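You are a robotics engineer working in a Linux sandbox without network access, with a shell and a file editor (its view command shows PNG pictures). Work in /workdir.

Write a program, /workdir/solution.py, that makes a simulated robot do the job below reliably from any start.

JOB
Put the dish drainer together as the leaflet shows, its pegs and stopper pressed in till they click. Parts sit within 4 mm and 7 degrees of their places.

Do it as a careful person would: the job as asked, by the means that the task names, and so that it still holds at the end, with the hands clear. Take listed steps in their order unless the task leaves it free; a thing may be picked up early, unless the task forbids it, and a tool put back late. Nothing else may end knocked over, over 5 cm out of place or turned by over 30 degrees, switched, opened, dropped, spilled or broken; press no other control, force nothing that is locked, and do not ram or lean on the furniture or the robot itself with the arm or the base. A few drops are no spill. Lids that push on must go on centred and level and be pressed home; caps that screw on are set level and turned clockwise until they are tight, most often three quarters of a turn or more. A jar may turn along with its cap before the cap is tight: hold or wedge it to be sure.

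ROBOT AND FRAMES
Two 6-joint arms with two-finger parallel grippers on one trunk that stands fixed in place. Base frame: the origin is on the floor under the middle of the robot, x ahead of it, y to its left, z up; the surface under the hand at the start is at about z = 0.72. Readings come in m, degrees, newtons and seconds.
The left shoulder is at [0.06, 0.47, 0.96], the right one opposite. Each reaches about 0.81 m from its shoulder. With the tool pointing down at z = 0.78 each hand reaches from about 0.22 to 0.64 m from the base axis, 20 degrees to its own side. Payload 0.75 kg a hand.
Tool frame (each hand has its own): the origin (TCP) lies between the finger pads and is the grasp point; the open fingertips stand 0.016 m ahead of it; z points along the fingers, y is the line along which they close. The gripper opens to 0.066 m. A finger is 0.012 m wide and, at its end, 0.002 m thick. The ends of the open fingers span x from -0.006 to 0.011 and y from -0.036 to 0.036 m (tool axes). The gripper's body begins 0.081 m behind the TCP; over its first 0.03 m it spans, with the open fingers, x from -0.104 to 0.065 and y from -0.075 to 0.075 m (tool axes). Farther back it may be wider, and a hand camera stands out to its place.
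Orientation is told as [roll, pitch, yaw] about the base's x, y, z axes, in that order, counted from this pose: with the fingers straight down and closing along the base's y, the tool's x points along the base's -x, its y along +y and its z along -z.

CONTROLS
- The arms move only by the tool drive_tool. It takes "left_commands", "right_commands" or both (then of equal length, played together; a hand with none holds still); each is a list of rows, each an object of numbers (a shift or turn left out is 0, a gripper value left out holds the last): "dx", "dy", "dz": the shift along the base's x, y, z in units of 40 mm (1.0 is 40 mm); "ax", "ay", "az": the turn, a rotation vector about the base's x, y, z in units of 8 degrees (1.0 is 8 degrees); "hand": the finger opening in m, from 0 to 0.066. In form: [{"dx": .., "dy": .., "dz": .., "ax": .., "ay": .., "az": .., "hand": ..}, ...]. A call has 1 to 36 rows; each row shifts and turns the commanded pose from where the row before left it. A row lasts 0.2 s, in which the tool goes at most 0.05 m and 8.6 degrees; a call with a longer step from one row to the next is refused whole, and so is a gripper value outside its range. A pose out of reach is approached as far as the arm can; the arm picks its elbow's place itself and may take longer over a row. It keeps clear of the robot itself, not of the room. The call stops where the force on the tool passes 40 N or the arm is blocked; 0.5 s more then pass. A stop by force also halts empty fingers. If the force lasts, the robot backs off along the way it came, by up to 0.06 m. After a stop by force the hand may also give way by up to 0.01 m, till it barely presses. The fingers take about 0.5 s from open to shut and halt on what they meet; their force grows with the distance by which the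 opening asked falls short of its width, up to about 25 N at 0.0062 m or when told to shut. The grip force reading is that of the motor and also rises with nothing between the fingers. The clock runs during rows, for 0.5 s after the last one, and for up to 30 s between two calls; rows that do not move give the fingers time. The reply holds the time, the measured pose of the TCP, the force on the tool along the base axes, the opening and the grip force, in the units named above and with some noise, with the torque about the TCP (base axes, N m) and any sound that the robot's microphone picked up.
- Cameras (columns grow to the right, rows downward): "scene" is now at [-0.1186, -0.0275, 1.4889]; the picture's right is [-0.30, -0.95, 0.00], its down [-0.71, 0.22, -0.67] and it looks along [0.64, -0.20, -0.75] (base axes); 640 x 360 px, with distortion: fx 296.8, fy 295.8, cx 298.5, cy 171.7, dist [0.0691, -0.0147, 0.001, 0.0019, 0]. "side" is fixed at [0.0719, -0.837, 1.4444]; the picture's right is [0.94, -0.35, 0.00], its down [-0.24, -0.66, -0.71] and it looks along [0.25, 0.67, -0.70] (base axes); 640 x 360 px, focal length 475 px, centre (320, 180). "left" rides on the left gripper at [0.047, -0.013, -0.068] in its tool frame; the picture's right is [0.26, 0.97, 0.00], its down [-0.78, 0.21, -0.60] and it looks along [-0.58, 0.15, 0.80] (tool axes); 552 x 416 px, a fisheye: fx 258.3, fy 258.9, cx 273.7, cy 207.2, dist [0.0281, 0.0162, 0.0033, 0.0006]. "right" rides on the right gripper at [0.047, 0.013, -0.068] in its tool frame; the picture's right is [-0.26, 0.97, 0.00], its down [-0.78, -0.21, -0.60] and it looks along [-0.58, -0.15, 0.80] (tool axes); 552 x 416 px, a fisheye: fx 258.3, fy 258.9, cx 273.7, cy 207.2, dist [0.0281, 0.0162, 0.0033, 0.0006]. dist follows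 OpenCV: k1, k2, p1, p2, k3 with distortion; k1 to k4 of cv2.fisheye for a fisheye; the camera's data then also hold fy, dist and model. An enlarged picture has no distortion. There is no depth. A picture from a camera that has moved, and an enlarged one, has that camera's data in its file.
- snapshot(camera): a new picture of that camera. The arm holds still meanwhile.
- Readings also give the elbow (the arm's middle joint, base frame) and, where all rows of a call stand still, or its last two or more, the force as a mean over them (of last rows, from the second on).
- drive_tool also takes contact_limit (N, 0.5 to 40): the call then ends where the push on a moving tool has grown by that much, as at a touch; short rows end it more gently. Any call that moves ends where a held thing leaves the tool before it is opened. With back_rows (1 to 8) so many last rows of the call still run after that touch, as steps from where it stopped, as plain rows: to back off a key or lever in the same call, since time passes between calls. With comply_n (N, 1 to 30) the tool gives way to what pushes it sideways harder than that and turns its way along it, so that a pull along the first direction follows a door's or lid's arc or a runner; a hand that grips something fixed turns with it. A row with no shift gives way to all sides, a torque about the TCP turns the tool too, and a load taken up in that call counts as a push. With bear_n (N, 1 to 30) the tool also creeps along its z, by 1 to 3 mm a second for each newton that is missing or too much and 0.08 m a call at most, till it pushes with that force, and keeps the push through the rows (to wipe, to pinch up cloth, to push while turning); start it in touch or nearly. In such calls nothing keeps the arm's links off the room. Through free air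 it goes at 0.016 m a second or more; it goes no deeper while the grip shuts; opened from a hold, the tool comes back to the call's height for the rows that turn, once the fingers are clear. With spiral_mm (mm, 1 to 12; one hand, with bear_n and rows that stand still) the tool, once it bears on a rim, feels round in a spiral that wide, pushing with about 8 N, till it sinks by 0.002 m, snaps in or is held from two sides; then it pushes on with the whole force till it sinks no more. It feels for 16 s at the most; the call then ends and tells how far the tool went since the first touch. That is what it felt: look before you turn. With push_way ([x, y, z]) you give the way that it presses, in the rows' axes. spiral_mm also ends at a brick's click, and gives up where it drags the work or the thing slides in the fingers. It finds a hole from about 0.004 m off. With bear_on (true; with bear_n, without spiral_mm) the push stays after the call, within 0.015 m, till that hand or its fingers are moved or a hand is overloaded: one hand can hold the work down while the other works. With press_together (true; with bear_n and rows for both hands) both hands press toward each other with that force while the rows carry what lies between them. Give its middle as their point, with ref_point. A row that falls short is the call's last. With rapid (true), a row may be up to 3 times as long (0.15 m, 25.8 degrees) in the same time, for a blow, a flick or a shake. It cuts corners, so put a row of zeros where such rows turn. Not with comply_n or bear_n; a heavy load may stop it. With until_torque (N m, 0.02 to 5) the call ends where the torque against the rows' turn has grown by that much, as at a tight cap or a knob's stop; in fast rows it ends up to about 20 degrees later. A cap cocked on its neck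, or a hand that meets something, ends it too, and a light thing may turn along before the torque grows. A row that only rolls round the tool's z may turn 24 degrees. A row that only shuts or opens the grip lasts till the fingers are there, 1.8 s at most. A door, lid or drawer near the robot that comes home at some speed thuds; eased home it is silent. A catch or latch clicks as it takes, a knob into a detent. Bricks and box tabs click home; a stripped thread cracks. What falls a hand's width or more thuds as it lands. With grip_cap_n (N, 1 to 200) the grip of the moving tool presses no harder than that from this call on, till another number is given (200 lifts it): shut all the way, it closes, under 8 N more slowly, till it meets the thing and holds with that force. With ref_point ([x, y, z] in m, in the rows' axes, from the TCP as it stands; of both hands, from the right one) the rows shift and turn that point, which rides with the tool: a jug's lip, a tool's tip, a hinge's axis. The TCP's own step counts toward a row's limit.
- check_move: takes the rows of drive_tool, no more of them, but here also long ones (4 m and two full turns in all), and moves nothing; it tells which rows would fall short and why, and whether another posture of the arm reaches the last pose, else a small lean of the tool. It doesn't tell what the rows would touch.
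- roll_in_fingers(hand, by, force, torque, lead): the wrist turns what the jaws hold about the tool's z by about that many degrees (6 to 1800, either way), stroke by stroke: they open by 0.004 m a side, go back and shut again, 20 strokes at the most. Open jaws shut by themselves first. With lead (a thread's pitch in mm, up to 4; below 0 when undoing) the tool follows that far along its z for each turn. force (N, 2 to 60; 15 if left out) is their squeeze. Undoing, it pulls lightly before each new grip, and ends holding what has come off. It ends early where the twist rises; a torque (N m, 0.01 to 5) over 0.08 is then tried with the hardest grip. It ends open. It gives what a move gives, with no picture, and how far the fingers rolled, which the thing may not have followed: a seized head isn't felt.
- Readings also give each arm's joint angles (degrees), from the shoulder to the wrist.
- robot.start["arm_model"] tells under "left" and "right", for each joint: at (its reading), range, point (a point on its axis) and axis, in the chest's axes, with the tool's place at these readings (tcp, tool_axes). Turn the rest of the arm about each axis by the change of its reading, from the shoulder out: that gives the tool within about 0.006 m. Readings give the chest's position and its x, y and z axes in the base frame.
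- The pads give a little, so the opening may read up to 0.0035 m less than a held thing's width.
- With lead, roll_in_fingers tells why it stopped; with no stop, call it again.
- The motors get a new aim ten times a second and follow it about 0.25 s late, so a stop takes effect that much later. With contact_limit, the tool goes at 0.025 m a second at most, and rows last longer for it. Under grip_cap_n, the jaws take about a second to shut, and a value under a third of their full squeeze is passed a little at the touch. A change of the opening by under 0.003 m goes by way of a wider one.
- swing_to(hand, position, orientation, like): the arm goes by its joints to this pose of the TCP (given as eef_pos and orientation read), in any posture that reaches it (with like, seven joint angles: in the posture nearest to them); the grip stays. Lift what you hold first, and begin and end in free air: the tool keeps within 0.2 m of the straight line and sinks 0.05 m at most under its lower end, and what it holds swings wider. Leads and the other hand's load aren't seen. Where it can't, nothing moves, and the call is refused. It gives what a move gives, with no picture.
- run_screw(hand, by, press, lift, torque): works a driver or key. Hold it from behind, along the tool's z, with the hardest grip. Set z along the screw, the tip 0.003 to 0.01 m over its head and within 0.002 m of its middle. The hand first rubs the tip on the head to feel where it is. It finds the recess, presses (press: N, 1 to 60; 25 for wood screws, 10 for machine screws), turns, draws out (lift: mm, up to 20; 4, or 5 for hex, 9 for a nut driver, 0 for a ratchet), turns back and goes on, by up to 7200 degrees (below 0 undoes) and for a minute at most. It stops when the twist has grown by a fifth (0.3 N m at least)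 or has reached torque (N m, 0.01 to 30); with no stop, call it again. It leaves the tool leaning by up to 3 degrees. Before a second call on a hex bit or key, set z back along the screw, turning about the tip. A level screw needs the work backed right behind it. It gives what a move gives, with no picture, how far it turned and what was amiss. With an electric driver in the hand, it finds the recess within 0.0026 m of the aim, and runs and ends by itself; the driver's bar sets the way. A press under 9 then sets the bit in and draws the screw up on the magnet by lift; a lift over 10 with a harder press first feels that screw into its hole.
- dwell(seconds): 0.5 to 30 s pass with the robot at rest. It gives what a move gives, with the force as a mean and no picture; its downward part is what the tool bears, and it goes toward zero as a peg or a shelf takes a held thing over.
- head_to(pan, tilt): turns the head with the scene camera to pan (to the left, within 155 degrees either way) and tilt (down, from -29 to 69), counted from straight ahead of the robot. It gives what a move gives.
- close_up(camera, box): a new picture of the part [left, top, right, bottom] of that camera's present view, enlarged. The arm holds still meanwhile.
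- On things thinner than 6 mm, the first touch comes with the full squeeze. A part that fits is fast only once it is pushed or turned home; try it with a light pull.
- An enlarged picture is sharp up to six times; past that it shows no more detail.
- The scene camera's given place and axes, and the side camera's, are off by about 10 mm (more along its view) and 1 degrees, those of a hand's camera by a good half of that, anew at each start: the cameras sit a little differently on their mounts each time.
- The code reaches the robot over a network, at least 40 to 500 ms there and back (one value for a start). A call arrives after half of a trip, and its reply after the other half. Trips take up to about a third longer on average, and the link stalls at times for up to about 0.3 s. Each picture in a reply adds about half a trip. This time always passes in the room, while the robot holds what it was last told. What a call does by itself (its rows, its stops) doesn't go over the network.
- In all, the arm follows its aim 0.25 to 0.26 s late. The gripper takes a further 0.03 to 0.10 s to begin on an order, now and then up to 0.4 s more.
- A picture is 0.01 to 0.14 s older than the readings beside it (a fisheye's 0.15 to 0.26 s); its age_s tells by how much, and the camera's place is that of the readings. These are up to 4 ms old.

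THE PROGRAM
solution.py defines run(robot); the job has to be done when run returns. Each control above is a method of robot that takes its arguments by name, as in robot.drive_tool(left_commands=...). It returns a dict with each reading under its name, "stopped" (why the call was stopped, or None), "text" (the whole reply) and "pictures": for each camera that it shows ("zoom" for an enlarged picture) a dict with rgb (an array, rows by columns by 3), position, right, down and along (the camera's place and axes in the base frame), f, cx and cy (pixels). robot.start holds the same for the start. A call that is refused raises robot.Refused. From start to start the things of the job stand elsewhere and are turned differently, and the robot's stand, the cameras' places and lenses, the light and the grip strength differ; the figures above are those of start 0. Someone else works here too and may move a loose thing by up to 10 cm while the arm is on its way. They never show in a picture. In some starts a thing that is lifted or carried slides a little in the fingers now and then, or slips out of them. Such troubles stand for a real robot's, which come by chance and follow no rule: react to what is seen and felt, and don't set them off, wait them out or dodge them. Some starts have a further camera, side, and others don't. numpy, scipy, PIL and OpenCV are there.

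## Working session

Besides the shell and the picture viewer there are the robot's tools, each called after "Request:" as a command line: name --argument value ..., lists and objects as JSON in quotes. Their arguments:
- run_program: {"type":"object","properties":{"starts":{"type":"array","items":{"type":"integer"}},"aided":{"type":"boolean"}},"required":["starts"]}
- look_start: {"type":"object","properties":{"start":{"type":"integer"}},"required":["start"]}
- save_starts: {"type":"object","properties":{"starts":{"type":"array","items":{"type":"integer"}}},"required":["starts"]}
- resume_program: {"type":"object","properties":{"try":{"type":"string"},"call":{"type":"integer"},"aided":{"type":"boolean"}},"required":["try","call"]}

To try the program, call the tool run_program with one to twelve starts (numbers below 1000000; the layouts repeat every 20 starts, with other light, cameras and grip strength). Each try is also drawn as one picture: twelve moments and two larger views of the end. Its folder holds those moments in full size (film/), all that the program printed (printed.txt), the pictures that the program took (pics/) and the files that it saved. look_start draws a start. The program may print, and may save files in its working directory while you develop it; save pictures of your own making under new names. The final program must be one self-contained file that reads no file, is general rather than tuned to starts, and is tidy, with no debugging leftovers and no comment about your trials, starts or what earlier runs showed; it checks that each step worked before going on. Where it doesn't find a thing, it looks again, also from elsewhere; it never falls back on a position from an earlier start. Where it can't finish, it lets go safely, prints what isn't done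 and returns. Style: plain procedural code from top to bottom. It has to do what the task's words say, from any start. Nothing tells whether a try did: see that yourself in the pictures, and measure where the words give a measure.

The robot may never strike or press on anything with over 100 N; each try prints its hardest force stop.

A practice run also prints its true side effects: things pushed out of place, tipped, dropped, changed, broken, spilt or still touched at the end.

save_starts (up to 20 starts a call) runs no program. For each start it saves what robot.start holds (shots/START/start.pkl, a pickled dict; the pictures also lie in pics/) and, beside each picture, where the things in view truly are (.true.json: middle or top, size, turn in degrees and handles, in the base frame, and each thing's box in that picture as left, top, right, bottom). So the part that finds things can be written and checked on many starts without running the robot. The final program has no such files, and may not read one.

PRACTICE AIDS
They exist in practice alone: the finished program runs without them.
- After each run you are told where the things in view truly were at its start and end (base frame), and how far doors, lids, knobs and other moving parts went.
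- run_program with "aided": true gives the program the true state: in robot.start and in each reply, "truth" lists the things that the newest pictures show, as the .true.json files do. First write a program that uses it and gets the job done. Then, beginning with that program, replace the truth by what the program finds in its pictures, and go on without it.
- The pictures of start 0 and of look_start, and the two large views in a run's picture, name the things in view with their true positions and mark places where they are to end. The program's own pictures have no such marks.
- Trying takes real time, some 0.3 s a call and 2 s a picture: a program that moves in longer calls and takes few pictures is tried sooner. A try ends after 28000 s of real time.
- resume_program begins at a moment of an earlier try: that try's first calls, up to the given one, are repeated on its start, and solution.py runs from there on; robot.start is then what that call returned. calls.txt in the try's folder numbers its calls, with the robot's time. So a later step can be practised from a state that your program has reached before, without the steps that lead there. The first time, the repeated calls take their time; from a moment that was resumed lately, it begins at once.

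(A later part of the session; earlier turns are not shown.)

```bash
cd /workdir && cat src/h_plan.py src/i_choose.py
```

```text
# ---------------------------------------------------------------- ways to hold the parts

def grips(point, across, approach, depth, width, gap, cost, skew=(0, 0, 0), bear=0):
    """The two grips, with the hand either way round, whose pads meet point at depth along the tool's z.

    Where room is short the hand comes askew by some degrees; the pads then turn the part square.
    To take a thin part that lies flat, the fingertips bear on the ground by some mm."""
    rows, point = [], np.array(point) * MM
    for y in (unit(across), -unit(across)):
        square = np.c_[np.cross(y, approach), y, approach]
        taking, holding = (pose(point - R @ [1 * MM, 0, depth * MM], R)
                           for R in (rot(np.multiply(skew, DEG)) @ square, square))
        rows.append(dict(taking=taking, holding=holding, point=point, across=y, width=width * MM, bear=bear * MM,
                         opening=min((width + 2 * gap) * MM, WIDE), cost=cost + np.square(skew).sum() / 50))
    return rows


def leaning(axis, tilt):
    return rot(np.multiply(axis, tilt * DEG)) @ -EZ


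def round_grips(places, tilts, roll=0, bear=0):
    return [grip for height, width, depth, cost in places for tilt in tilts
            for grip in grips((0, 0, height), EY, leaning(EY, tilt), depth, width, 7,
                              cost + (min(tilt, 90) / 45) ** 2, EX * roll, bear)]


def finger_room(kind, grip):
    """How far the open fingers keep from a part on their way to a grip."""
    bodies = [body for d in (0, 12, 30) for body in hand_bodies('left', backed(grip['taking'], d * MM), grip['opening']).values()]
    return min(clearance(body, apply(inv(T), SHAPES[kind]['cloud'])).min() for body, T in bodies)


def all_grips(kind):
    rows = []
    if kind == 'stopper':
        for roll in (0, 8, -8):
            rows += round_grips([(19, 14.8, 9, 0), (24, 15, 12, 1)], range(0, 43, 6), roll)
            rows += round_grips([(21, 15, 11, .5), (22, 15, 13, 1)], range(48, 97, 8), roll)
        for roll in (16, -16):
            rows += round_grips([(23, 15, 12.5, 1)], range(0, 97, 8), roll)
        rows += round_grips([(8, 30.5, 12, 0)], range(80, 181, 10))
    if kind == 'peg':
        rows = round_grips([(112, 13.9, 4, 0)], (0, 15, 30, 40, 50, 60, 75, 90))
        rows += round_grips([(z, 11.6, 4, .6) for z in (92, 72)], (40, 50, 60, 75, 90))
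        rows += round_grips([(z, 11.6, 13, .8) for z in (50, 25)], (60, 90, 120))
        rows += round_grips([(z, 11.6, 11, 1.5) for z in (90, 72, 50)], (45, 60, 75, 90, 105), bear=3)
    if kind == 'rail':
        for y in range(0, 91, 15):
            for tilt in range(-60, 61, 10):
                cost = (y / 45) ** 2 + (tilt / 40) ** 2
                for roll in (0, 10, -10, 18, -18):
                    rows += grips((0, y, 12.5 + abs(tilt) / 14), EX, leaning(EX, tilt), 16, 24, 8, cost, EY * roll)
                rows += grips((abs(tilt) / 14, y, 12), EZ, rot(EZ * tilt * DEG) @ -EX, 16, 24, 8, cost + 1)
    if kind == 'hoop':
        for roll in range(0, 61, 10):
            for pitch in range(-60, 61, 10):
                approach = rot(EX * roll * DEG) @ leaning(EY, pitch)
                for x in (-12, 0, 12):
                    rows += grips((x, 0, 95), np.cross(approach, EX), approach, 7, 5, 8,
                                  (roll / 35) ** 2 + (pitch / 35) ** 2 + (x / 20) ** 2)
        for x, z, across in (50, 20, EX), (-50, 20, EX), (50, 55, EX), (-50, 55, EX), (0, 95, EZ):
            for tilt in (0, 15, -15):
                rows += grips((x, 0, z), across, rot(across * tilt * DEG) @ EY, 13.8 + abs(tilt) / 15, 5, 6,
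                              6 + abs(tilt) / 5, bear=3)
    if kind == 'cup':
        for tilt in range(-60, 61, 10):
            cost = (tilt / 40) ** 2
            for x in (0, 15, 30):
                rows += grips((x, 0, 76), EY, leaning(EY, tilt), 16, 56, 5, cost + (x / 30) ** 2)
            for along, (yaw, roll) in product((-1, 0, 1), ((0, 0), (15, 0), (-15, 0), (0, 15), (0, 28))):
                z, gap = 80 + abs(tilt) / 10, 7 + abs(yaw + roll) / 4
                rows += grips((25 * along, 26.5, z), EY, leaning(EY, tilt), 16, 3, gap, cost + 1.5, (-roll, 0, yaw))
                rows += grips((48.5, 13 * along, z + 1), EX, leaning(EX, tilt), 16, 3, gap, cost + 2.5, (0, roll, yaw))
        rows = [g for g in rows if finger_room(kind, g) > 2.5 * MM]
    if kind == 'divider':
        for tilt in range(-70, 71, 10):
            for y in (0, 12):
                rows += grips((0, y, 98 + abs(tilt) / 20), EX, leaning(EX, tilt), 16, 2.7, 8,
                              (tilt / 40) ** 2 + (y / 25) ** 2)
            rows += grips((0, 0, 88), EY, leaning(EY, tilt), 14, 49, 7, (tilt / 40) ** 2 + 2.5)
        for z in (20, 40, 60):
            rows += grips((0, 0, z), EY, EX, 14.8, 49, 7, 6, bear=3)
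    return [g for g in rows if clearance(PALMS['left'], apply(inv(g['holding']), SHAPES[kind]['cloud'])).min() > 4 * MM]


GRIPS = {kind: all_grips(kind) for kind in SHAPES if kind != 'tray'}
BACK = 45 * MM


def alike(kind, T):
    """The poses in which a part looks the same as at T."""
    n = 24 if kind in ROUND else 2
    return np.array([T @ turned(EZ * 2 * np.pi * k / n) for k in range(n)])


# ---------------------------------------------------------------- keeping clear of things

def cloud_of(bodies):
    return np.vstack([apply(T, body['cloud']) for body, T in bodies])


def obstacles(*left_out):
    """Points on all bodies but the large flat ones and those whose names begin with the given words."""
    bodies = world()[1]
    return cloud_of(b for name, b in bodies.items() if not f'{name} '.startswith(tuple(f'{w} ' for w in ('board', *left_out))))


def gap_between(bodies, cloud, far=.03):
    """The least distance from these bodies to a cloud of points, the table and the board."""
    gap = far
    for body, T in bodies:
        near = cloud[((cloud - apply(T, body['middle'])) ** 2).sum(1) < (body['radius'] + far) ** 2]
        if len(near):
            gap = min(gap, clearance(body, apply(inv(T), near), far).min())
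    corners = np.vstack([apply(T, body['points'][::len(body['points']) // 40 + 1]) for body, T in bodies])
    return min(gap, ground_gap(corners, far))


def hand_gap(hand, tool, opening, cloud):
    """How much room a hand has at a pose; its body needs more than its fingers."""
    *fingers, palm = hand_bodies(hand, tool, opening).values()
    gap = gap_between([palm], cloud) - 4 * MM
    return gap if gap < 0 else min(gap, gap_between(fingers, cloud))


def platform_gap(hand, tool):
    """The robot won't let a hand, where its readings put it, come right up to its platform."""
    read = chain(hand, joints_for(hand, tool))[0]
    return clearance(PALMS[hand], apply(inv(read), PLATFORM['cloud'])).min() - 12 * MM if read[0, 3] < .4 else np.inf


def strain(hand, tools):
    """A cost that grows near the joints' limits and near poses that have failed, and is endless beyond the limits."""
    q = joints_for(hand, tools)
    room = np.minimum(q - LOWEST, HIGHEST - q) / (np.array([20, 15, 22, 50, 20, 25]) * DEG)
    cost = (2 * np.clip(1 - room, 0, 1) ** 2 + 3 * np.clip(1 - 4 * room, 0, 1) ** 2).sum(-1) + .03 * q[..., 5] ** 2
    for failed in ARMS[hand]['failed']:
        cost += 2 * np.exp(-(((q - failed) / (np.array([3, 3, 5, 20, 15, 20]) * DEG)) ** 2).sum(-1))
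    return np.where(room.min(-1) < 0, np.inf, cost)


def station(hand, stage, held, poses, rise, cloud, margin=0.0):
    """A place where the hand is 'taking' or 'holding' a part: the cost of each grip in each of its poses there."""
    tools = np.asarray(poses)[None] @ np.array([g[stage] for g in held])[:, None]
    cost = strain(hand, tools) + .3 * (strain(hand, raised(tools, rise)) + strain(hand, backed(tools, BACK)))
    lowest = (tools[..., 2, :3] @ PALMS[hand]['points'].T).min(-1) + tools[..., 2, 3]
    cost += np.where(lowest < TABLE + 5 * MM, np.inf, np.clip(1 - lowest / .025, 0, 2) ** 2)
    return dict(hand=hand, grips=held, poses=poses, tools=tools, cost=cost, rise=rise, cloud=cloud, margin=margin, checked={})


def crowding(stop, g, k):
    """A cost that grows as the hand has less room at a station, and on its way in and out."""
    grip = stop['grips'][g]
    if (g, k) not in stop['checked']:
        tool, wide = backed(stop['tools'][g, k], grip['bear']), grip['opening']
        gap = min(platform_gap(stop['hand'], T) for T in (tool, backed(tool, BACK)))
        for T, opening in ((tool, wide), (tool, grip['width']), (backed(tool, BACK / 2), wide), (backed(tool, BACK), wide),
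                           (raised(tool, stop['rise']), wide)):
            if gap > .5 * MM:
                gap = min(gap, hand_gap(stop['hand'], T, opening, stop['cloud']) - stop['margin'])
        stop['checked'][g, k] = max(0, 6 * MM / gap - 1) * .7 if gap > .5 * MM else np.inf
    return stop['checked'][g, k]


def best_pose(stop, g):
    """The cost and the index of the best pose for one grip at a station."""
    best = np.inf, 0
    for k in np.argsort(stop['cost'][g]):
        if stop['cost'][g, k] >= best[0]:
            break
        best = min(best, (stop['cost'][g, k] + crowding(stop, g, k), k))
    return best


def best_grips(stations, most=1, limit=30.0):
    """The cheapest grips that work at all these stations, as (cost, index)."""
    own = np.array([g['cost'] for g in stations[0]['grips']])
    bound = own + sum(s['cost'].min(1) for s in stations)
    found = []
    for g in np.argsort(bound):
        if bound[g] >= (found[most - 1][0] if len(found) >= most else limit):
            break
        cost = own[g]
        for s in stations:
            cost += best_pose(s, g)[0] if cost < limit else 0
        if cost < limit:
            found = sorted(found + [(cost, g)])
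    return found[:most]


def moving_bodies(hand, q, opening):
    tool, forearm = arm_poses(hand, q)
    bodies = [*hand_bodies(hand, tool, opening).values(), (FOREARM, forearm)]
    name = ARMS[hand]['holds']
    return bodies + ([(SHAPES[PARTS[name]['kind']], tool @ VALUES[name])] if name else [])


def find_path(hand, goal, opening):
    """Joint angles by way of which the arm gets to goal without touching anything."""
    start, cloud = ARMS[hand]['q'], obstacles(hand, ARMS[hand]['holds'])
    ends = [(tool_pose(hand, q)[:3, 3], gap_between(moving_bodies(hand, q, opening), cloud)) for q in (start, goal)]

    def is_free(a, b, room=1.0):
        n = int(abs((b - a) * [3, 3, 2, 1, 1.3, .7]).max() / (4 * DEG)) + 2
        for t in RNG.permutation(n) + 1:
            bodies = moving_bodies(hand, a + (b - a) * t / n, opening)
            leeway = [gap - 1.5 * MM + .12 * room ** 2 * np.linalg.norm(bodies[2][1][:3, 3] - p) for p, gap in ends]
            need = min(22 * MM * room, *leeway)
            if gap_between(bodies, cloud) < need:
                return False
        return True

    def lifted(q, height):
        """Straight up, or else by the shoulder and the elbow."""
        straight = joints_for(hand, raised(tool_pose(hand, q), height))
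        fits = ((straight > LOWEST) & (straight < HIGHEST)).all() and abs(straight - q).max() < 1
        return straight if fits else q + height * np.array([0, -2.6, 1.2, 0, .6, 0])

    routes = [[]] + [[lifted((start + goal) / 2, h)] for h in (.04, .08)]
    routes += [[lifted(start, a), lifted(goal, b)] for a, b in
               sorted(((a, b) for a in (0, .04, .08, .13, .19) for b in (0, .04, .08, .13, .19)), key=sum)[1:]]
    for vias in routes:
        points = [start, *(np.clip(q, LOWEST, HIGHEST) for q in vias), goal]
        if all(is_free(a, b) for a, b in zip(points, points[1:])):
            return points

    # Else ways grow at random from both ends, mostly upward, till two of them can be joined.
    ways = [[start]], [[goal]]
    for k in range(1200):
        own, room = ways[k % 2], max(.55, 1 - k / 600)
        way = own[int(len(own) * RNG.uniform() ** 2)]
        q = np.clip(way[-1] + RNG.normal([0, -10, 6, 0, 0, 0], 15) * RNG.uniform(.2, 1.5) * DEG, LOWEST, HIGHEST)
        if is_free(way[-1], q, room):
            own.append(way + [q])
            other = min(ways[1 - k % 2], key=lambda w: abs(w[-1] - q).max() + RNG.uniform(0, .5))
            if is_free(q, other[-1], room):
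                return (own[-1] + other[::-1])[::-1 if k % 2 else 1]
    raise Trouble(f'no free way for the {hand} arm')


def travel(hand, goal, opening=None):
    """Takes the tool to a pose, round whatever is in the way, and sets its command afresh there."""
    arm = ARMS[hand]
    points = find_path(hand, joints_for(hand, goal), min(opening or WIDE, arm['opening']))
    pace = .8 if arm['holds'] else 1.2
    legs = [joint_line(hand, a, b, pace) for a, b in zip(points, points[1:]) if abs(a - b).max() > 1e-4]
    follow(hand, np.vstack(legs or points), opening)
    with suppress(STATE['robot'].Refused):
        swing(hand, points[-1])


def straight_line(hand, start, goal, step):
    d = difference(goal, start)
    n = int(max(np.linalg.norm(d[:3]), np.linalg.norm(d[3:]) * .12) / step) + 1
    path = np.array([joints_for(hand, nudged(start, d * (k + 1) / n)) for k in range(n)])
    if (path[:, 2] < KINK + 3 * DEG).any() or abs(np.diff(np.vstack([joints_for(hand, start), path]), axis=0)).max() > .4:
        raise Trouble(f'the {hand} arm cannot reach there')
    return path


def glide(hand, goal, step=8 * MM):
    """Takes the tool to a pose in a straight line."""
    follow(hand, straight_line(hand, tool_pose(hand), goal, step))


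def rest_pose(hand):
    return VALUES['robot'] @ pose([.33, .6 * SIDE[hand], 1.05], DOWN)


def park(hand):
    if np.linalg.norm(difference(tool_pose(hand), rest_pose(hand))[:3]) > .04:
        travel(hand, rest_pose(hand), None if ARMS[hand]['holds'] else WIDE)


def busy_space(hand, tools):
    """Points on an arm at the poses that it is about to take."""
    return cloud_of(body for T in tools for body in moving_bodies(hand, joints_for(hand, T), WIDE))


def make_way(hand, tools):
    """Parks the other arm if it is near these poses of this one."""
    other = OTHER[hand]
    bodies, cloud = moving_bodies(other, ARMS[other]['q'], WIDE), busy_space(hand, tools)
    if min(clearance(body, apply(inv(T), cloud), .08).min() for body, T in bodies) < .07:
        park(other)


def watch(hand, points, tool):
    """Puts this hand's camera where it sees the points from the side, while the other hand works at tool."""
    other, middle = OTHER[hand], points.mean(0)
    busy, cloud = busy_space(other, [tool, raised(tool, .05), tool_pose(other)]), obstacles(*HANDS, ARMS[other]['holds'])
    screens = [b for name, b in world()[1].items() if name.split()[0] not in HANDS and name != ARMS[other]['holds']]
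    screens += moving_bodies(other, joints_for(other, tool), ARMS[other]['opening'])[:4]
    head = world()[0]['scene'][:3, 3]
    tools = [tool_pose(hand)]
    for heading in np.arange(0, 360, 15) * DEG:
        for slope in np.array([30, 42, 55]) * DEG:
            for roll in np.arange(4) * 90 * DEG:
                R = about(2, heading) @ about(1, np.pi / 2 + slope) @ about(2, roll)
                tools += [pose(middle - R[:, 2] * d, R) @ inv(VALUES[hand + ' camera']) for d in (.27, .34, .42)]
    tools = np.array(tools)
    cameras = tools @ VALUES[hand + ' camera']
    sight = middle - cameras[:, :3, 3]
    cost = (strain(hand, tools) + 4 * (unit(sight) @ unit(middle - head)) ** 2 + 4 * np.linalg.norm(sight, axis=1)
            + 30 * (1 - (unit(sight) * cameras[:, :3, 2]).sum(1)) ** 1.5 + 1.0 * (np.arange(len(tools)) > 0))
    best = np.inf, None
    for k in np.argsort(cost):
        if cost[k] >= best[0]:
            break
        bodies = moving_bodies(hand, joints_for(hand, tools[k]), WIDE)
        if gap_between(bodies, cloud) < .028 or min(clearance(b, apply(inv(T), busy), .08).min() for b, T in bodies) < .07:
            continue
        hidden = sum(blocked(b, apply(inv(T), cameras[k, :3, 3]), apply(inv(T), points), .98, MM)
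                     for b, T in screens + bodies[:2])
        best = min(best, (cost[k] + 5 * (hidden > 0).mean(), k))
    if best[1] is None:
        park(hand)
    elif best[1]:
        travel(hand, tools[best[1]], WIDE)
    return best[1] is not None


# ---------------------------------------------------------------- what goes where, and by which hand

# The seats in the leaflet's order, each as a kind of part and a number.
SEATS = ([('stopper', 0), ('rail', 0), ('rail', 1)] + [('hoop', i) for i in range(6)]
         + [('peg', 1), ('peg', 2), ('peg', 0), ('cup', 0), ('divider', 0)])

# How far each kind of part goes down from its first touch, and the points of it that have to find their way in.
DEPTHS = dict(stopper=7 * MM, rail=8.5 * MM, hoop=24 * MM, peg=20 * MM, cup=14 * MM, divider=92 * MM)
FEET = dict(stopper=[[0, 0, 0]], rail=[[0, .11, 0], [0, -.11, 0]], hoop=[[.05, 0, 0], [-.05, 0, 0]], peg=[[0, 0, 0]],
            cup=[[.05, 0, 0], [-.05, 0, 0]], divider=[[0, .024, 0], [0, -.024, 0]])
HOVER = 15 * MM
RELAY_COST = 5.0


def part_in(seat):
    return next((name for name, part in PARTS.items() if part['seat'] == seat), None)


def nearest_alike(kind, goal, T):
    """That pose of a part at its goal which is turned most nearly as T is."""
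    if kind in ROUND:
        return pose(goal[:3, 3], turn_between(T[:3, 2], goal[:3, 2]) @ T[:3, :3])
    return max(alike(kind, goal), key=lambda U: U[:3, 0] @ T[:3, 0])


def bearers(seat):
    """The parts in which this seat is."""
    return [part_in(s) for s in dict(hoop=[('rail', 0), ('rail', 1)], divider=[('cup', 0)]).get(seat[0], [])]


def seat_pose(seat):
    kind, i = seat
    below = [nearest_alike(kind_of(name), place(name), np.eye(4)) for name in bearers(seat)]
    if kind == 'hoop':
        near, far = (apply(T, [0, HOLES[i], DEPTHS[kind]]) for T in below)
        return pose((near + far) / 2 - EZ * DEPTHS[kind], turn_between(EX, (far - near) * [1, 1, 0]))
    if kind == 'divider':
        return below[0] @ pose(EZ * 3 * MM)
    spots = dict(stopper=[DRAIN], rail=CHANNELS, peg=SOCKETS, cup=[RECESS])[kind]
    return VALUES['tray'] @ pose([*spots[i], 6.3 * MM if kind == 'stopper' else FLOOR])


def neighbours(name):
    """The two nearest parts that stand close to this one."""
    cloud = apply(place(name), SHAPES[kind_of(name)]['cloud'])
    gaps = [(clearance(SHAPES[kind_of(n)], apply(inv(place(n)), cloud), .1).min(), n)
            for n, part in PARTS.items() if n not in (name, 'tray') and part['known']]
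    return [n for gap, n in sorted(gaps)[:2] if gap < .08]


def lift_height(name):
    """How far a part must rise to be free of what it stands on or in."""
    body, cloud = SHAPES[kind_of(name)], obstacles(*HANDS, name)
    heights = np.array([25, 32, 45, 60, 80, 105]) * MM
    return next((h for h in heights if gap_between([(body, raised(place(name), h))], cloud) > 7 * MM), heights[1])


def source_station(hand, name, *left_out):
    kind = kind_of(name)
    cloud = obstacles(*HANDS, name, *left_out)
    return station(hand, 'taking', GRIPS[kind], alike(kind, place(name)), lift_height(name), cloud)


def seat_station(hand, held, name, seat):
    """A hand that leans out of its arm's plane is soft, and presses badly."""
    poses, rise = alike(seat[0], seat_pose(seat)), DEPTHS[seat[0]] + HOVER
    stop = station(hand, 'holding', held, poses, rise, obstacles(*HANDS, name))
    stop['cost'] += 4 * np.sin(joints_for(hand, stop['tools'])[..., 3:5]).prod(-1) ** 2
    return stop


def meeting_poses(kind):
    """Poses of a part, turned every way, in the air between the arms."""
    middles, turns = RNG.uniform([.3, -.06, .94], [.42, .06, 1], (600, 3)), Rotation.from_quat(RNG.normal(size=(600, 4)))
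    return np.array([VALUES['robot'] @ pose(p, R) @ pose(-SHAPES[kind]['middle']) for p, R in zip(middles, turns.as_matrix())])


def spare_poses(kind, tilts, cloud):
    """Poses in which a part can rest at one of these tilts on a free piece of the board, or of the table beside it."""
    body, poses = SHAPES[kind], []
    rests = [resting_poses(kind, tilt, .3 * body['radius']) for tilt in tilts]
    for k, spot in enumerate(RNG.uniform([-.2, -.5, 0], [.05, .5, 0], (1000, 3))):
        rest = rests[k % len(rests)]
        T = shifted(rest[RNG.integers(len(rest))], spot)
        points, near = apply(T, body['cloud']), cloud[np.linalg.norm(cloud - spot, axis=1) < body['radius'] + .06]
        beyond = clearance(BOARD, points * [1, 1, 0])
        if ((beyond.max() < 1e-6 or beyond.min() > .025) and not over_tray(points)
                and clearance(body, apply(inv(T), near)).min(initial=1) > .02):
            poses.extend(alike(kind, raised(T, MM + TABLE * (beyond.min() > .025))))
    return np.array(poses)


def spare_station(hand, held, name):
    """Free places for a part, best well away from where it is: lying if it cannot stand without its holder, else upright."""
    kind, cloud = kind_of(name), obstacles(*HANDS, name)
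    poses = thinned(spare_poses(kind, RESTS[kind], cloud), 100000 // len(held))
    stop = station(hand, 'holding', held, poses, 25 * MM, cloud)
    stop['cost'] += 10 * ((poses[:, 2, 2] > .95) == (kind in HOLDERS))
    stop['cost'] += 3 * (np.linalg.norm((poses - place(name))[:, :2, 3], axis=1) < .15)
    return stop


def best_relay(giver, firsts, name, seat, tilt):
    """The cheapest way from one of these (cost, grip) to a grip that suits the seat.

    The part is put down at this tilt, or with none goes from hand to hand. Failing such a grip, any new one is a step on."""
    kind, cloud, in_air = seat[0], obstacles(*HANDS, name), tilt is None
    poses = meeting_poses(kind) if in_air else spare_poses(kind, [tilt], cloud)
    rise, margin = (0, 8 * MM) if in_air else (25 * MM, 0)
    giving = station(giver, 'holding', [grip for _, grip in firsts], poses, rise, cloud, 2 * margin)
    takers = [OTHER[giver]] if in_air else HANDS
    laid_down = kind in HOLDERS and not in_air
    goals = [(hand, 6 * laid_down, [seat_station(hand, GRIPS[kind], name, seat)]) for hand in takers]
    goals += [(hand, 30 if in_air else 38, []) for hand in takers]
    costs = giving['cost'] + [[cost] for cost, _ in firsts]
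    order = np.argsort(costs + RNG.uniform(0, 3, costs.shape)).T[:1500 // len(firsts)]
    free = ((i, k) for row in order for i, k in enumerate(row) if costs[i, k] < 25 and crowding(giving, i, k) < 9)
    best = dict(cost=np.inf)
    for i, k in islice(free, 150):
        cost, first, tool = RELAY_COST + costs[i, k] + crowding(giving, i, k), firsts[i][1], giving['tools'][i, k]
        hands = [body for d in (0, BACK) for body in hand_bodies(giver, backed(tool, d), first['opening']).values()]
        for hand, toll, goal in goals:
            if cost + toll >= best['cost']:
                continue
            taking = station(hand, 'taking', GRIPS[kind], alike(kind, poses[k]), rise,
                             np.vstack([cloud, cloud_of(hands)]) if in_air else cloud, margin)
            if in_air:
                apart = np.linalg.norm(taking['tools'][..., :3, 3] - tool[:3, 3], axis=-1)
                taking['cost'][(taking['tools'][..., :3, 2] @ tool[:3, 2] > .4) | (apart < 25 * MM)] = np.inf
            for onward, g in best_grips([taking, *goal], 1, min(30, best['cost'] - cost - toll)):
                best = dict(cost=cost + toll + onward, first=first, pose=poses[k], in_air=in_air,
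                            grip=GRIPS[kind][g], spin=spin_of(taking, g))
    return best


def spin_of(stop, g):
    """The turn of a part, into a pose that looks the same, for which a grip is best at a station."""
    return inv(stop['poses'][0]) @ stop['poses'][best_pose(stop, g)[1]]


def choose_relay(giver, firsts, name, seat):
    """Slim parts go from hand to hand and the others are put down, unless that doesn't serve."""
    rests, best = RESTS[seat[0]], dict(cost=np.inf)
    for tilt in [None, *rests[1:]] if seat[0] in HOLDERS else [*rests[:2], None, *rests[2:]]:
        if best['cost'] > 22:
            best = min(best, best_relay(giver, firsts, name, seat, tilt), key=lambda relay: relay['cost'])
    return best


def choose_hindrance(names):
    """The hand, part, grip and turn with which to take away a loose part that keeps the hands from one of these."""
    for name, hand, taker in product(names, HANDS, HANDS):
        for other in neighbours(name):
            if not PARTS[other]['seat'] and best_grips([source_station(hand, name, other)]):
                source = source_station(taker, other)
                for _, g in best_grips([source, spare_station(taker, source['grips'], other)]):
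                    return taker, other, source['grips'][g], spin_of(source, g)
    for name in names:
        refute(name)
    raise Trouble('no hand can take the next part')


def choose_pickup(seat):
    """The hand, part, grip and turn of the part with which to begin filling a seat; one that lies on the tray goes first."""
    kind, best = seat[0], (np.inf,)
    names = [name for name in loose_parts(kind) if over_tray(apply(place(name), inner_points(kind)))] or loose_parts(kind)
    sources = [(name, source_station(hand, name)) for name in names for hand in HANDS]
    for name, source in sources:
        for cost, g in best_grips([source, seat_station(source['hand'], GRIPS[kind], name, seat)], 1, min(best[0], 30)):
            best = cost, name, source, g
    starts = [(best_grips([source], 40)[::2], name, source) for name, source in sources] if best[0] > RELAY_COST + 3 else []
    for n, (found, name, source) in enumerate(sorted((row for row in starts if row[0]), key=lambda row: row[0][0])):
        if n == 0 or best[0] > (12 if n < 3 else 25):
            relay = choose_relay(source['hand'], [(c, GRIPS[kind][g]) for c, g in found], name, seat)
            if relay['cost'] < best[0]:
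                best = relay['cost'], name, source, next(g for _, g in found if GRIPS[kind][g] is relay['first'])
    if len(best) == 1:
        return choose_hindrance(names)
    STATE['cost'], name, source, g = best
    return source['hand'], name, GRIPS[kind][g], spin_of(source, g)
```

```bash
cd /workdir && cat src/c_models.py src/d_vision.py
```

```text
# ---------------------------------------------------------------- the kit and the hands
# The world frame lies where the tray first stands: x away from the robot, y to its left, z = 0 on the work board.
# A part's origin is the middle of its lower end. Sizes are in mm where they are scaled by MM.

FLOOR, TABLE = 5 * MM, -10 * MM
CHANNELS = np.array([[-78, 40], [22, 40]]) * MM
RECESS, DRAIN = np.array([35.9, -116]) * MM, np.array([-70.1, -116]) * MM
SOCKETS = np.array([[77.9, -40], [77.9, 40], [77.9, 120]]) * MM
PITCH = 34 * MM
HOLES = (np.arange(6) - 2.5) * PITCH


def walls(centre, length, width, thick, top):
    """The four walls round a pocket, and the edges of their top."""
    solids = [box((centre[0] + s * (length + thick) / 2, centre[1], top / 2), (thick, width + 2 * thick, top))
              for s in (1, -1)]
    solids += [box((centre[0], centre[1] + s * (width + thick) / 2, top / 2), (length + 2 * thick, thick, top))
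               for s in (1, -1)]
    return solids, [marks(rounded(length, width, 0, top, centre), STEP, False),
                    marks(rounded(length + 2 * thick, width + 2 * thick, 0, top, centre), STEP, True)]


def collar(centre, outer, inner, top):
    return ([lathe([(outer, 0), (outer, top)], centre, 16)],
            [marks(circle(outer, top, centre), STEP, True), marks(circle(inner, top, centre, 24), LIGHT, False)])


def tray_shape():
    pieces = [walls(c, *np.array([25.15, 221.15, 3.5, 13.5]) * MM) for c in CHANNELS]
    pieces += [walls(RECESS, *np.array([101.2, 57.2, 3.65, 18.9]) * MM)]
    pieces += [collar(DRAIN, *np.array([15.1, 10.35, 13]) * MM)]
    pieces += [collar(c, *np.array([10.5, 6.2, 25]) * MM) for c in SOCKETS]
    rim = walls((0, 0), *np.array([212, 312, 4, 12]) * MM)[0]
    return shape(rim + [s for solids, _ in pieces for s in solids], [e for _, edges in pieces for e in edges])


def stopper_shape(*kinds):
    solids = [lathe(p) * MM for p in ([(8.7, 0), (10.1, 1.5), (10.1, 7)], [(15.25, 7), (15.25, 9.2)],
                                      [(7.1, 9.2), (7.6, 27), (5.4, 28.7)])]
    return shape(solids, [outline(s, kind, MM) for s in solids for kind in kinds])


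def rail_shape(kind=LIGHT):
    solid = box((0, 0, 12), (24, 220, 24)) * MM
    holes = [marks(circle(2.95 * MM, 24 * MM, (0, y), 16), kind, False) for y in HOLES]
    return shape([solid], holes + [outline(solid, WOOD)] * (kind != SPOT))


def hoop_shape(kind=PLAIN):
    a = np.linspace(0, np.pi / 2, 6)
    half = np.vstack([[50, 0, 0], np.c_[26 + 24 * np.cos(a), 0 * a, 71 + 24 * np.sin(a)]]) * MM
    return shape(*tube(np.vstack([half, half[::-1] * [-1, 1, 1]]), 2.5 * MM, kind))


def peg_shape():
    shaft = lathe([(5.8, 0), (5.8, 104.6)]) * MM
    cap = lathe([(6.95, 104.6), (6.95, 119), (5.6, 122.5), (3.2, 123.6)]) * MM
    return shape([shaft, cap], [outline(shaft, WOOD), outline(cap, TEAL)], blur=.15 * MM)


def cup_shape():
    rings = (95.8, 51.8, 5.3, 0), (99.2, 55.2, 7, 1.7), (100, 56, 7, 94.5), (99, 55, 6.5, 95)
    hull = np.vstack([rounded(*ring) for ring in rings]) * MM
    mouth = marks(rounded(94, 50, 4, 95) * MM, LIGHT, False)
    sides = walls((0, 0), *np.array([94, 50, 3, 95]) * MM)[0]
    return dict(shape([hull], [outline(hull, TEAL), mouth], blur=.2 * MM), cloud=shape(sides)['cloud'])


def divider_shape(kind=PLAIN):
    side = np.vstack([rounded(49, 224, 12, 0)[:12, :2], [[-24.5, 0], [24.5, 0]]])
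    solid = np.vstack([np.c_[np.full(len(side), s), side] for s in (1.35, -1.35)]) * MM
    return shape([solid], [outline(solid, kind)])


def finger_shape(side):
    """In the tool frame of a shut hand."""
    tip = [[-3.4, 0, 16], [6.9, 0, 16], [-3.4, 2, 16], [6.4, 2, 16]]
    middle = [[-23.5, 5.57, -40], [17, 5.57, -40], [-16, 26, -40], [18, 26, -40]]
    back = [[x, y, -81] for x in (-30, 24) for y in (5.57, 34)]
    solids = [np.array(s) * [1, side, 1] * MM for s in (tip + middle, middle + back)]
    edges = outline(solids[0], LIGHT, MM)
    edges[:, 12:15] *= -1
    return shape(solids, [edges[edges[:, 2] > -35 * MM]], 8 * MM, slack=1.2 * MM)


def palm_shape(side):
    solids = [box((0, 0, -96), (74, 150, 30)), box((49, 13 * side, -88), (44, 46, 44)),
              box((-62, 0, -138), (86, 50, 64)), box((0, 0, -165), (76, 84, 110))]
    return shape([s * MM for s in solids], step=20 * MM, slack=4 * MM)


SHAPES = dict(tray=tray_shape(), stopper=stopper_shape(TEAL), rail=rail_shape(), hoop=hoop_shape(), peg=peg_shape(),
              cup=cup_shape(), divider=divider_shape())
SOUGHT = dict({kind: [body] for kind, body in SHAPES.items()}, hoop=[hoop_shape(GREY), SHAPES['hoop']],
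              divider=[divider_shape(GREY), SHAPES['divider']], rail=[rail_shape(SPOT), SHAPES['rail']])
DETAILED = dict(stopper=stopper_shape(TEAL, CREASE))
HOLDERS = dict(hoop=shape([box((x, 0, 10), (22, 62, 20)) * MM for x in (50, -50)]),
               peg=shape([lathe([(13.5, 0), (13.5, 20)], n=12) * MM]),
               divider=shape([box((0, 0, 10), (22, 62, 20)) * MM]))
BOARD = shape([box((-40, 0, -5), (330, 780, 10)) * MM], step=.1)
LEAFLET = shape([box((4, 0, 155), (8, 426, 310)) * MM],
                [marks(rounded(303, 420, 0, 0)[:, ::-1] * MM + EZ * 154 * MM, GREY, True, 5 * MM, -EX)], 9 * MM, MM)
GROUND = shape([box((80, 0, -60), (720, 1500, 100)) * MM, BOARD['points']], step=.5)
TRAY_FLOOR = shape([box((0, 0, 0), (.22, .32, 2 * FLOOR))], step=.5)
FINGERS = {side: finger_shape(side) for side in (1, -1)}
PALMS = dict(left=palm_shape(-1), right=palm_shape(1))
PLATFORM = shape([box((145, 0, 825), (56, 1200, 24)) * MM], step=12 * MM, slack=4 * MM)
FOREARM = shape([box((0, 0, 150), (66, 70, 340)) * MM], step=30 * MM, slack=8 * MM)


# ---------------------------------------------------------------- fitting shapes to pictures

def camera_pose(pic):
    u, _, v = np.linalg.svd(np.array([pic['right'], pic['down'], pic['along']], float).T)
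    return pose(pic['position'], u @ v)


def project(pic, P):
    """Pixels of points given in the camera's frame."""
    x, y, z = P[..., 0], P[..., 1], P[..., 2]
    if pic.get('model') == 'fisheye':
        k = pic['dist']
        r = np.hypot(x, y) + 1e-12
        t = np.arctan2(r, z)
        s = t * (1 + t ** 2 * (k[0] + t ** 2 * (k[1] + t ** 2 * (k[2] + t ** 2 * k[3])))) / r
        a, b = x * s, y * s
    else:
        z = np.maximum(z, 1e-3)
        a, b = x / z, y / z
        if pic.get('dist') is not None:
            k1, k2, p1, p2, k3 = pic['dist']
            r = np.minimum(a * a + b * b, 3.0)
            s = 1 + r * (k1 + r * (k2 + r * k3))
            a, b = (a * s + 2 * p1 * a * b + p2 * (r + 2 * a * a),
                    b * s + p1 * (r + 2 * b * b) + 2 * p2 * a * b)
    return np.stack([pic['f'] * a + pic['cx'] - .5, pic.get('fy', pic['f']) * b + pic['cy'] - .5], -1)


def in_picture(pic, uv, margin=4):
    height, width = pic['rgb'].shape[:2]
    inside = ((uv > margin) & (uv < np.array([width, height]) - 1 - margin)).all(-1)
    if pic.get('model') == 'fisheye':
        inside &= np.linalg.norm(uv - [pic['cx'], pic['cy']], axis=-1) < 1.08 * pic['f']
    return inside


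def hues(rgb):
    """Brightness, and how teal and how yellow, along the last axis."""
    r, g, b = rgb[..., 0], rgb[..., 1], rgb[..., 2]
    total = r + g + b + 25
    return total, (g + b - 2 * r) / total, (r + g - 2 * b) / total


def smoothed(pic):
    if 'smooth' not in pic:
        pic['smooth'] = cv2.GaussianBlur(np.asarray(pic['rgb'], np.float32), (0, 0), .7)
    return pic['smooth']


def thinned(rows, most):
    return rows[np.linspace(0, len(rows) - 1, min(len(rows), most)).astype(int)]


def is_mark(rows):
    return (rows[:, 6:9] == rows[:, 9:12]).all(1)


def visible_samples(pic, camera, things, k, most):
    """The edge samples of things[k] that this picture should show."""
    body, T = things[k]
    rows = body['edges']
    eye = apply(inv(T), camera[:3, 3])
    view = unit(eye - rows[:, :3])
    a, b = (rows[:, 6:9] * view).sum(1), (rows[:, 9:12] * view).sum(1)
    keep = np.where(is_mark(rows), a > .15, a * b < 0) & (abs((rows[:, 3:6] * view).sum(1)) < .997)
    rows = rows[keep & ((rows[:, 15] != STEP) | ((rows[:, 12:15] * view).sum(1) < .25))]
    rows[rows[:, 15] == STEP, 15] = LIGHT
    rows = thinned(rows[in_picture(pic, project(pic, apply(inv(camera) @ T, rows[:, :3])))], 2 * most)
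    rows = rows[~blocked(body, eye, rows[:, :3], np.where(is_mark(rows) | (rows[:, 15] == CREASE), .999, 1e3), -.25 * MM)]
    rows[rows[:, 15] == CREASE, 15] = PLAIN
    sight = apply(T, body['middle']) - camera[:3, 3]
    for j, (other, U) in enumerate(things):
        offset = apply(U, other['middle']) - camera[:3, 3]
        nearest = sight * np.clip(offset @ sight / (sight @ sight), 0, 1)
        if j != k and len(rows) and np.linalg.norm(offset - nearest) < other['radius'] + body['radius']:
            to_other = inv(U) @ T
            rows = rows[~blocked(other, apply(to_other, eye), apply(to_other, rows[:, :3]), .995, other['slack'])]
    return thinned(rows, most)


def view_motions(scene, n, wanted):
    """For each camera and wanted thing: the derivatives of the thing's pose in the camera's frame."""
    def views(x):
        cameras, things = scene(x)
        return {(i, k): inv(camera) @ things[k][1] for i, camera in enumerate(cameras) for k in wanted}

    now, moved = views(np.zeros(n)), [views(1e-3 * e) for e in np.eye(n)]
    return {key: np.array([(m[key] - now[key])[:3] for m in moved]) / 1e-3 for key in now}


def edge_terms(pics, cameras, things, motions, most):
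    """For each picture and wanted thing: pixels, normals and the pixels' derivatives."""
    terms = []
    for (i, k), motion in motions.items():
        pic, view = pics[i], inv(cameras[i]) @ things[k][1]
        rows = visible_samples(pic, cameras[i], things, k, most)
        if len(rows) < 3:
            continue
        points = apply(view, rows[:, :3])
        uv = project(pic, points)
        moved = project(pic, points + 1e-3 * (rows[:, :3] @ motion[:, :, :3].transpose(0, 2, 1) + motion[:, None, :, 3]))
        tangent, side = (project(pic, apply(view, rows[:, :3] + 1e-4 * rows[:, c:c + 3])) - uv for c in (3, 12))
        normal = unit(tangent)[:, ::-1] * [1, -1]
        normal *= np.where((normal * side).sum(1) < 0, -1, 1)[:, None]
        terms.append(dict(pic=pic, view=i, thing=k, rows=rows, uv=uv, normal=normal, kind=rows[:, 15].astype(int),
                          noise=np.hypot(.35, things[k][0]['blur'] * pic['f'] / np.linalg.norm(points, axis=1)),
                          J=(moved - uv) / 1e-3, slope=((moved - uv) * normal).sum(2).T / 1e-3))
    return terms


def edge_offsets(term, radius):
    """For each sample, the way to the best edge along its normal, and that edge's strength."""
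    uv, normal, kind = term['uv'], term['normal'], term['kind'][:, None]
    half = int(np.ceil(radius.max())) + 3
    d = np.arange(-half, half + 1)
    line = uv[:, None] + d[:, None] * normal[:, None]
    profile = 0
    for along in (-1.5, 0, 1.5):
        at = (line + along * (normal[:, ::-1] * [1, -1])[:, None]).astype(np.float32)
        profile = profile + cv2.remap(smoothed(term['pic']), at, None, cv2.INTER_LINEAR,
                                      borderMode=cv2.BORDER_REPLICATE) / 3
    total, teal, yellow = hues(profile)
    change = (profile[:, 3:-1] - profile[:, 1:-3]) / 2
    size = np.linalg.norm(change, axis=2) * 3 ** .5
    size = np.where(kind == LIGHT, np.maximum(change.sum(2), 0), size)
    teal, yellow = teal[:, 4:] - teal[:, :-4], yellow[:, 4:] - yellow[:, :-4]
    gate = np.select([kind == TEAL, kind == WOOD], [teal / .25, np.maximum(yellow / .06, .5)], 1)
    contrast = size / total[:, 2:-2]
    strength = (contrast / (contrast + .02) * np.clip(gate, 0, 1))[:, 1:-1]
    before, here, after = size[:, :-2], size[:, 1:-1], size[:, 2:]
    offset = d[3:-3] + np.clip((before - after) / (2 * (before - 2 * here + after) - 1e-9), -.5, .5)
    merit = strength * np.exp(-(offset / radius[:, None]) ** 2) * ((here > before) & (here >= after))
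    merit *= abs(offset) <= radius[:, None]
    best = np.arange(len(uv)), merit.argmax(1)
    return offset[best], np.where(merit[best] > 0, strength[best], 0)


def dark_dots(pic, shrink):
    """From 0 to a half: how much darker than all that lies round it a dot of a rail hole's size is."""
    brightness = hues(smoothed(pic))[0]
    radius = int(pic['f'] * 7 * MM / (1.0 if pic['camera'] == 'scene' else .35)) + 1
    ring = cv2.circle(np.zeros((2 * radius + 1,) * 2, np.uint8), (radius, radius), radius, 1)
    dots = np.clip(cv2.erode(brightness, ring) / brightness - 1.25, 0, .5)
    return cv2.dilate(dots, np.ones((shrink, shrink)))


def edge_maps(pic, kind, shrink):
    """Edge strength of one kind for twelve directions of the normal, in a smaller picture."""
    key = 'maps', kind, shrink
    if key not in pic:
        fine = max(1, shrink // 2)
        total, teal, yellow = hues(cv2.resize(smoothed(pic), None, fx=1 / fine, fy=1 / fine, interpolation=cv2.INTER_AREA))
        height, width = (np.array(total.shape) + 1) // 2
        cell = np.add.outer(np.arange(total.shape[0]) // 2 * width, np.arange(total.shape[1]) // 2)
        maps = np.zeros((12, height, width), np.float32)
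        layers = {LIGHT: [np.log(total)], TEAL: [teal * .4], WOOD: [yellow], GREY: [-yellow], PLAIN: [np.log(total), yellow]}
        if kind == SPOT:
            maps[:] = cv2.resize(dark_dots(pic, shrink), (int(width), int(height)), interpolation=cv2.INTER_AREA)
        for layer in layers.get(kind, []):
            size, heading = cv2.cartToPolar(cv2.Sobel(layer, -1, 1, 0) / 8, cv2.Sobel(layer, -1, 0, 1) / 8)
            edge = size > .003
            index = (heading[edge] * 6 / np.pi + .5).astype(int) % 12 * (height * width) + cell[edge]
            strength = (size[edge] - .003) / (size[edge] + .02) / 4
            np.maximum(maps, np.bincount(index, strength, maps.size).reshape(maps.shape), out=maps)
        if kind == PLAIN:
            maps = maps + np.roll(maps, 6, 0)
        maps = np.array([cv2.GaussianBlur(maps[k] + .4 * (maps[k - 1] + maps[k - 11]), (0, 0), .7) for k in range(12)])
        pic[key] = (np.sqrt(np.minimum(maps, 1)) * 255).astype(np.uint8)
    return pic[key]


def map_scores(term, steps, shrink):
    """The summed edge strength at a term's samples after each of these steps of the unknowns."""
    direction = np.round(np.arctan2(term['normal'][:, 1], term['normal'][:, 0]) * 6 / np.pi).astype(int) % 12
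    steps, score = np.c_[steps, np.ones(len(steps))].astype(np.float32), 0
    for kind in np.unique(term['kind']):
        maps, chosen = edge_maps(term['pic'], kind, shrink), term['kind'] == kind
        start = (term['uv'][chosen] + .5) / shrink - .5 + np.outer(direction[chosen], [0, maps.shape[1]])
        at = steps @ np.r_[term['J'][:, chosen] / shrink, [start]].reshape(steps.shape[1], -1).astype(np.float32)
        strength = cv2.remap(maps.reshape(-1, maps.shape[2]), at.reshape(len(steps), -1, 2), None, cv2.INTER_LINEAR)
        score = score + strength.sum(1) / 255
    return score


def rough_search(terms, x):
    """A random search round x, from coarse to fine, for the best overall match of edges."""
    slope = np.concatenate([t['slope'] for t in terms])
    strengths, axes = np.linalg.eigh(slope.T @ slope / len(slope))
    pixels = np.sqrt(np.maximum(strengths, 1e-9))
    shrink = int(2 ** np.clip(np.round(np.log2(pixels.max() / 3)), 1, 4))
    crowd = RNG.normal(size=(1500, len(x))) * 1.1 * (pixels > .4 * shrink) @ axes.T
    crowd[0] = 0
    while True:
        for narrow in (1.0, .6, .4):
            score = sum(map_scores(t, crowd, shrink) for t in terms) / len(slope)
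            best = crowd[np.argsort(.002 * ((x + crowd) ** 2).sum(1) - score)[:30]]
            step = np.minimum(narrow * shrink * .7 / pixels, .5 * narrow)
            crowd = np.r_[best, np.repeat(best, 10, 0) + RNG.normal(size=(300, len(x))) * step @ axes.T]
        if shrink <= 2:
            return x + best[0]
        shrink //= 2


def fit(pics, scene, root, wanted, rough=True, start=None):
    """Fits the unknowns of scene(x) -> (camera poses, things) to the pictures.

    root is the square root of their covariance beforehand. Gives x, its new root, and for each
    wanted thing how many of its samples lie on an edge and how many were looked at."""
    z = np.zeros(root.shape[1]) if start is None else np.linalg.lstsq(root, start, rcond=None)[0]
    motions = view_motions(lambda step: scene(root @ (z + step)), len(z), wanted)
    terms = edge_terms(pics, *scene(root @ z), motions, 130) if rough else []
    if terms:
        z = rough_search(terms, z)
    information = np.eye(len(z))
    for radius in (6, 4, 2.5, 2):
        terms = edge_terms(pics, *scene(root @ z), motions, 350)
        if not terms:
            break
        for t in terms:
            t['offset'], t['strength'] = edge_offsets(t, radius * t['noise'] / .45)
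        A, offset, strength, noise = (np.concatenate([t[k] for t in terms]) for k in ('slope', 'offset', 'strength', 'noise'))
        step = np.zeros(len(z))
        for width in (2.0, 1.4, 1.0, .7):
            miss = (offset - A @ step) / noise
            weight = .15 * strength ** 2 / noise ** 2 / (1 + (miss / (width * radius)) ** 2) ** 2
            information = A.T @ (A * weight[:, None]) + np.eye(len(z))
            step = np.linalg.solve(information, A.T @ (weight * offset) - z)
        z = z + step
        for t in terms:
            t['miss'] = t['offset'] - t['slope'] @ step
            t['good'] = (abs(t['miss']) < 2.2 * t['noise']) & (t['strength'] > .25)
    good, seen = (np.array([sum(count(t['good']) for t in terms if t['thing'] == k) for k in wanted])
                  for count in (np.count_nonzero, len))
    return dict(x=root @ z, z=z, root=root @ np.linalg.cholesky(np.linalg.inv(information)), odd=np.linalg.norm(z),
                good=good, seen=seen, share=good / np.maximum(seen, 1), terms=terms)


def weakest_way(terms):
    """That step of the unknowns, about a pixel long, which moves the least share of fitting samples; and this share."""
    slope, good, noise = (np.concatenate([t[key] for t in terms]) for key in ('slope', 'good', 'noise'))
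    weighted, floor = slope / noise[:, None], 30 * np.eye(slope.shape[1])
    shares, ways = eigh(weighted[good].T @ weighted[good] + floor, weighted.T @ weighted + floor)
    return ways[:, 0] / (np.percentile(abs(slope @ ways[:, 0]), 95) + 1e-9), shares[0]


def worth(result):
    return result['good'].sum() - 4 * result['odd']


def slid_along(pics, scene, root, wanted, result):
    """Long edges also fit a body that has slid along them, so this tries the other places where the rest may fit."""
    for _ in range(3 if result['terms'] else 0):
        way, share = weakest_way(result['terms'])
        if share > .35:
            break
        steps = np.outer(np.arange(-90, 91), way)
        score = sum(map_scores(t, steps, 2) for t in result['terms']) - 2 * np.linalg.norm(result['z'] + steps, axis=1)
        peaks = np.flatnonzero((score > np.roll(score, 1)) & (score >= np.roll(score, -1)))
        best = max((fit(pics, scene, root, wanted, False, root @ (result['z'] + steps[k]))
                    for k in peaks[np.argsort(-score[peaks])[:3]]), key=worth, default=result)
        if worth(best) < worth(result) + 15:
            break
        result = best
    return result


def mosaic(tiles):
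    """One wide picture from enlarged pictures of the same camera."""
    f = tiles[0]['f']
    low = np.min([[-t['cx'] * f / t['f'], -t['cy'] * f / t['f']] for t in tiles], 0)
    high = np.max([(np.array(t['rgb'].shape[1::-1]) - [t['cx'], t['cy']]) * f / t['f'] for t in tiles], 0)
    size = tuple(int(v) for v in high - low)
    total, weights = np.zeros((*size[::-1], 3), np.float32), np.zeros((*size[::-1], 1), np.float32)
    for t in tiles:
        s = f / t['f']
        M = np.c_[s * np.eye(2), -low - .5 - s * (np.array([t['cx'], t['cy']]) - .5)]
        rows, columns = (np.minimum(np.arange(n), np.arange(n)[::-1]) for n in t['rgb'].shape[:2])
        weight = cv2.warpAffine(np.minimum.outer(rows, columns).astype(np.float32), M, size)[..., None]
        total += weight * cv2.warpAffine(np.ascontiguousarray(t['rgb']), M, size, flags=cv2.INTER_CUBIC,
                                         borderMode=cv2.BORDER_REPLICATE)
        weights += weight
    return dict(tiles[0], rgb=(total / (weights + 1e-6)).astype(np.uint8), cx=-low[0], cy=-low[1])
```

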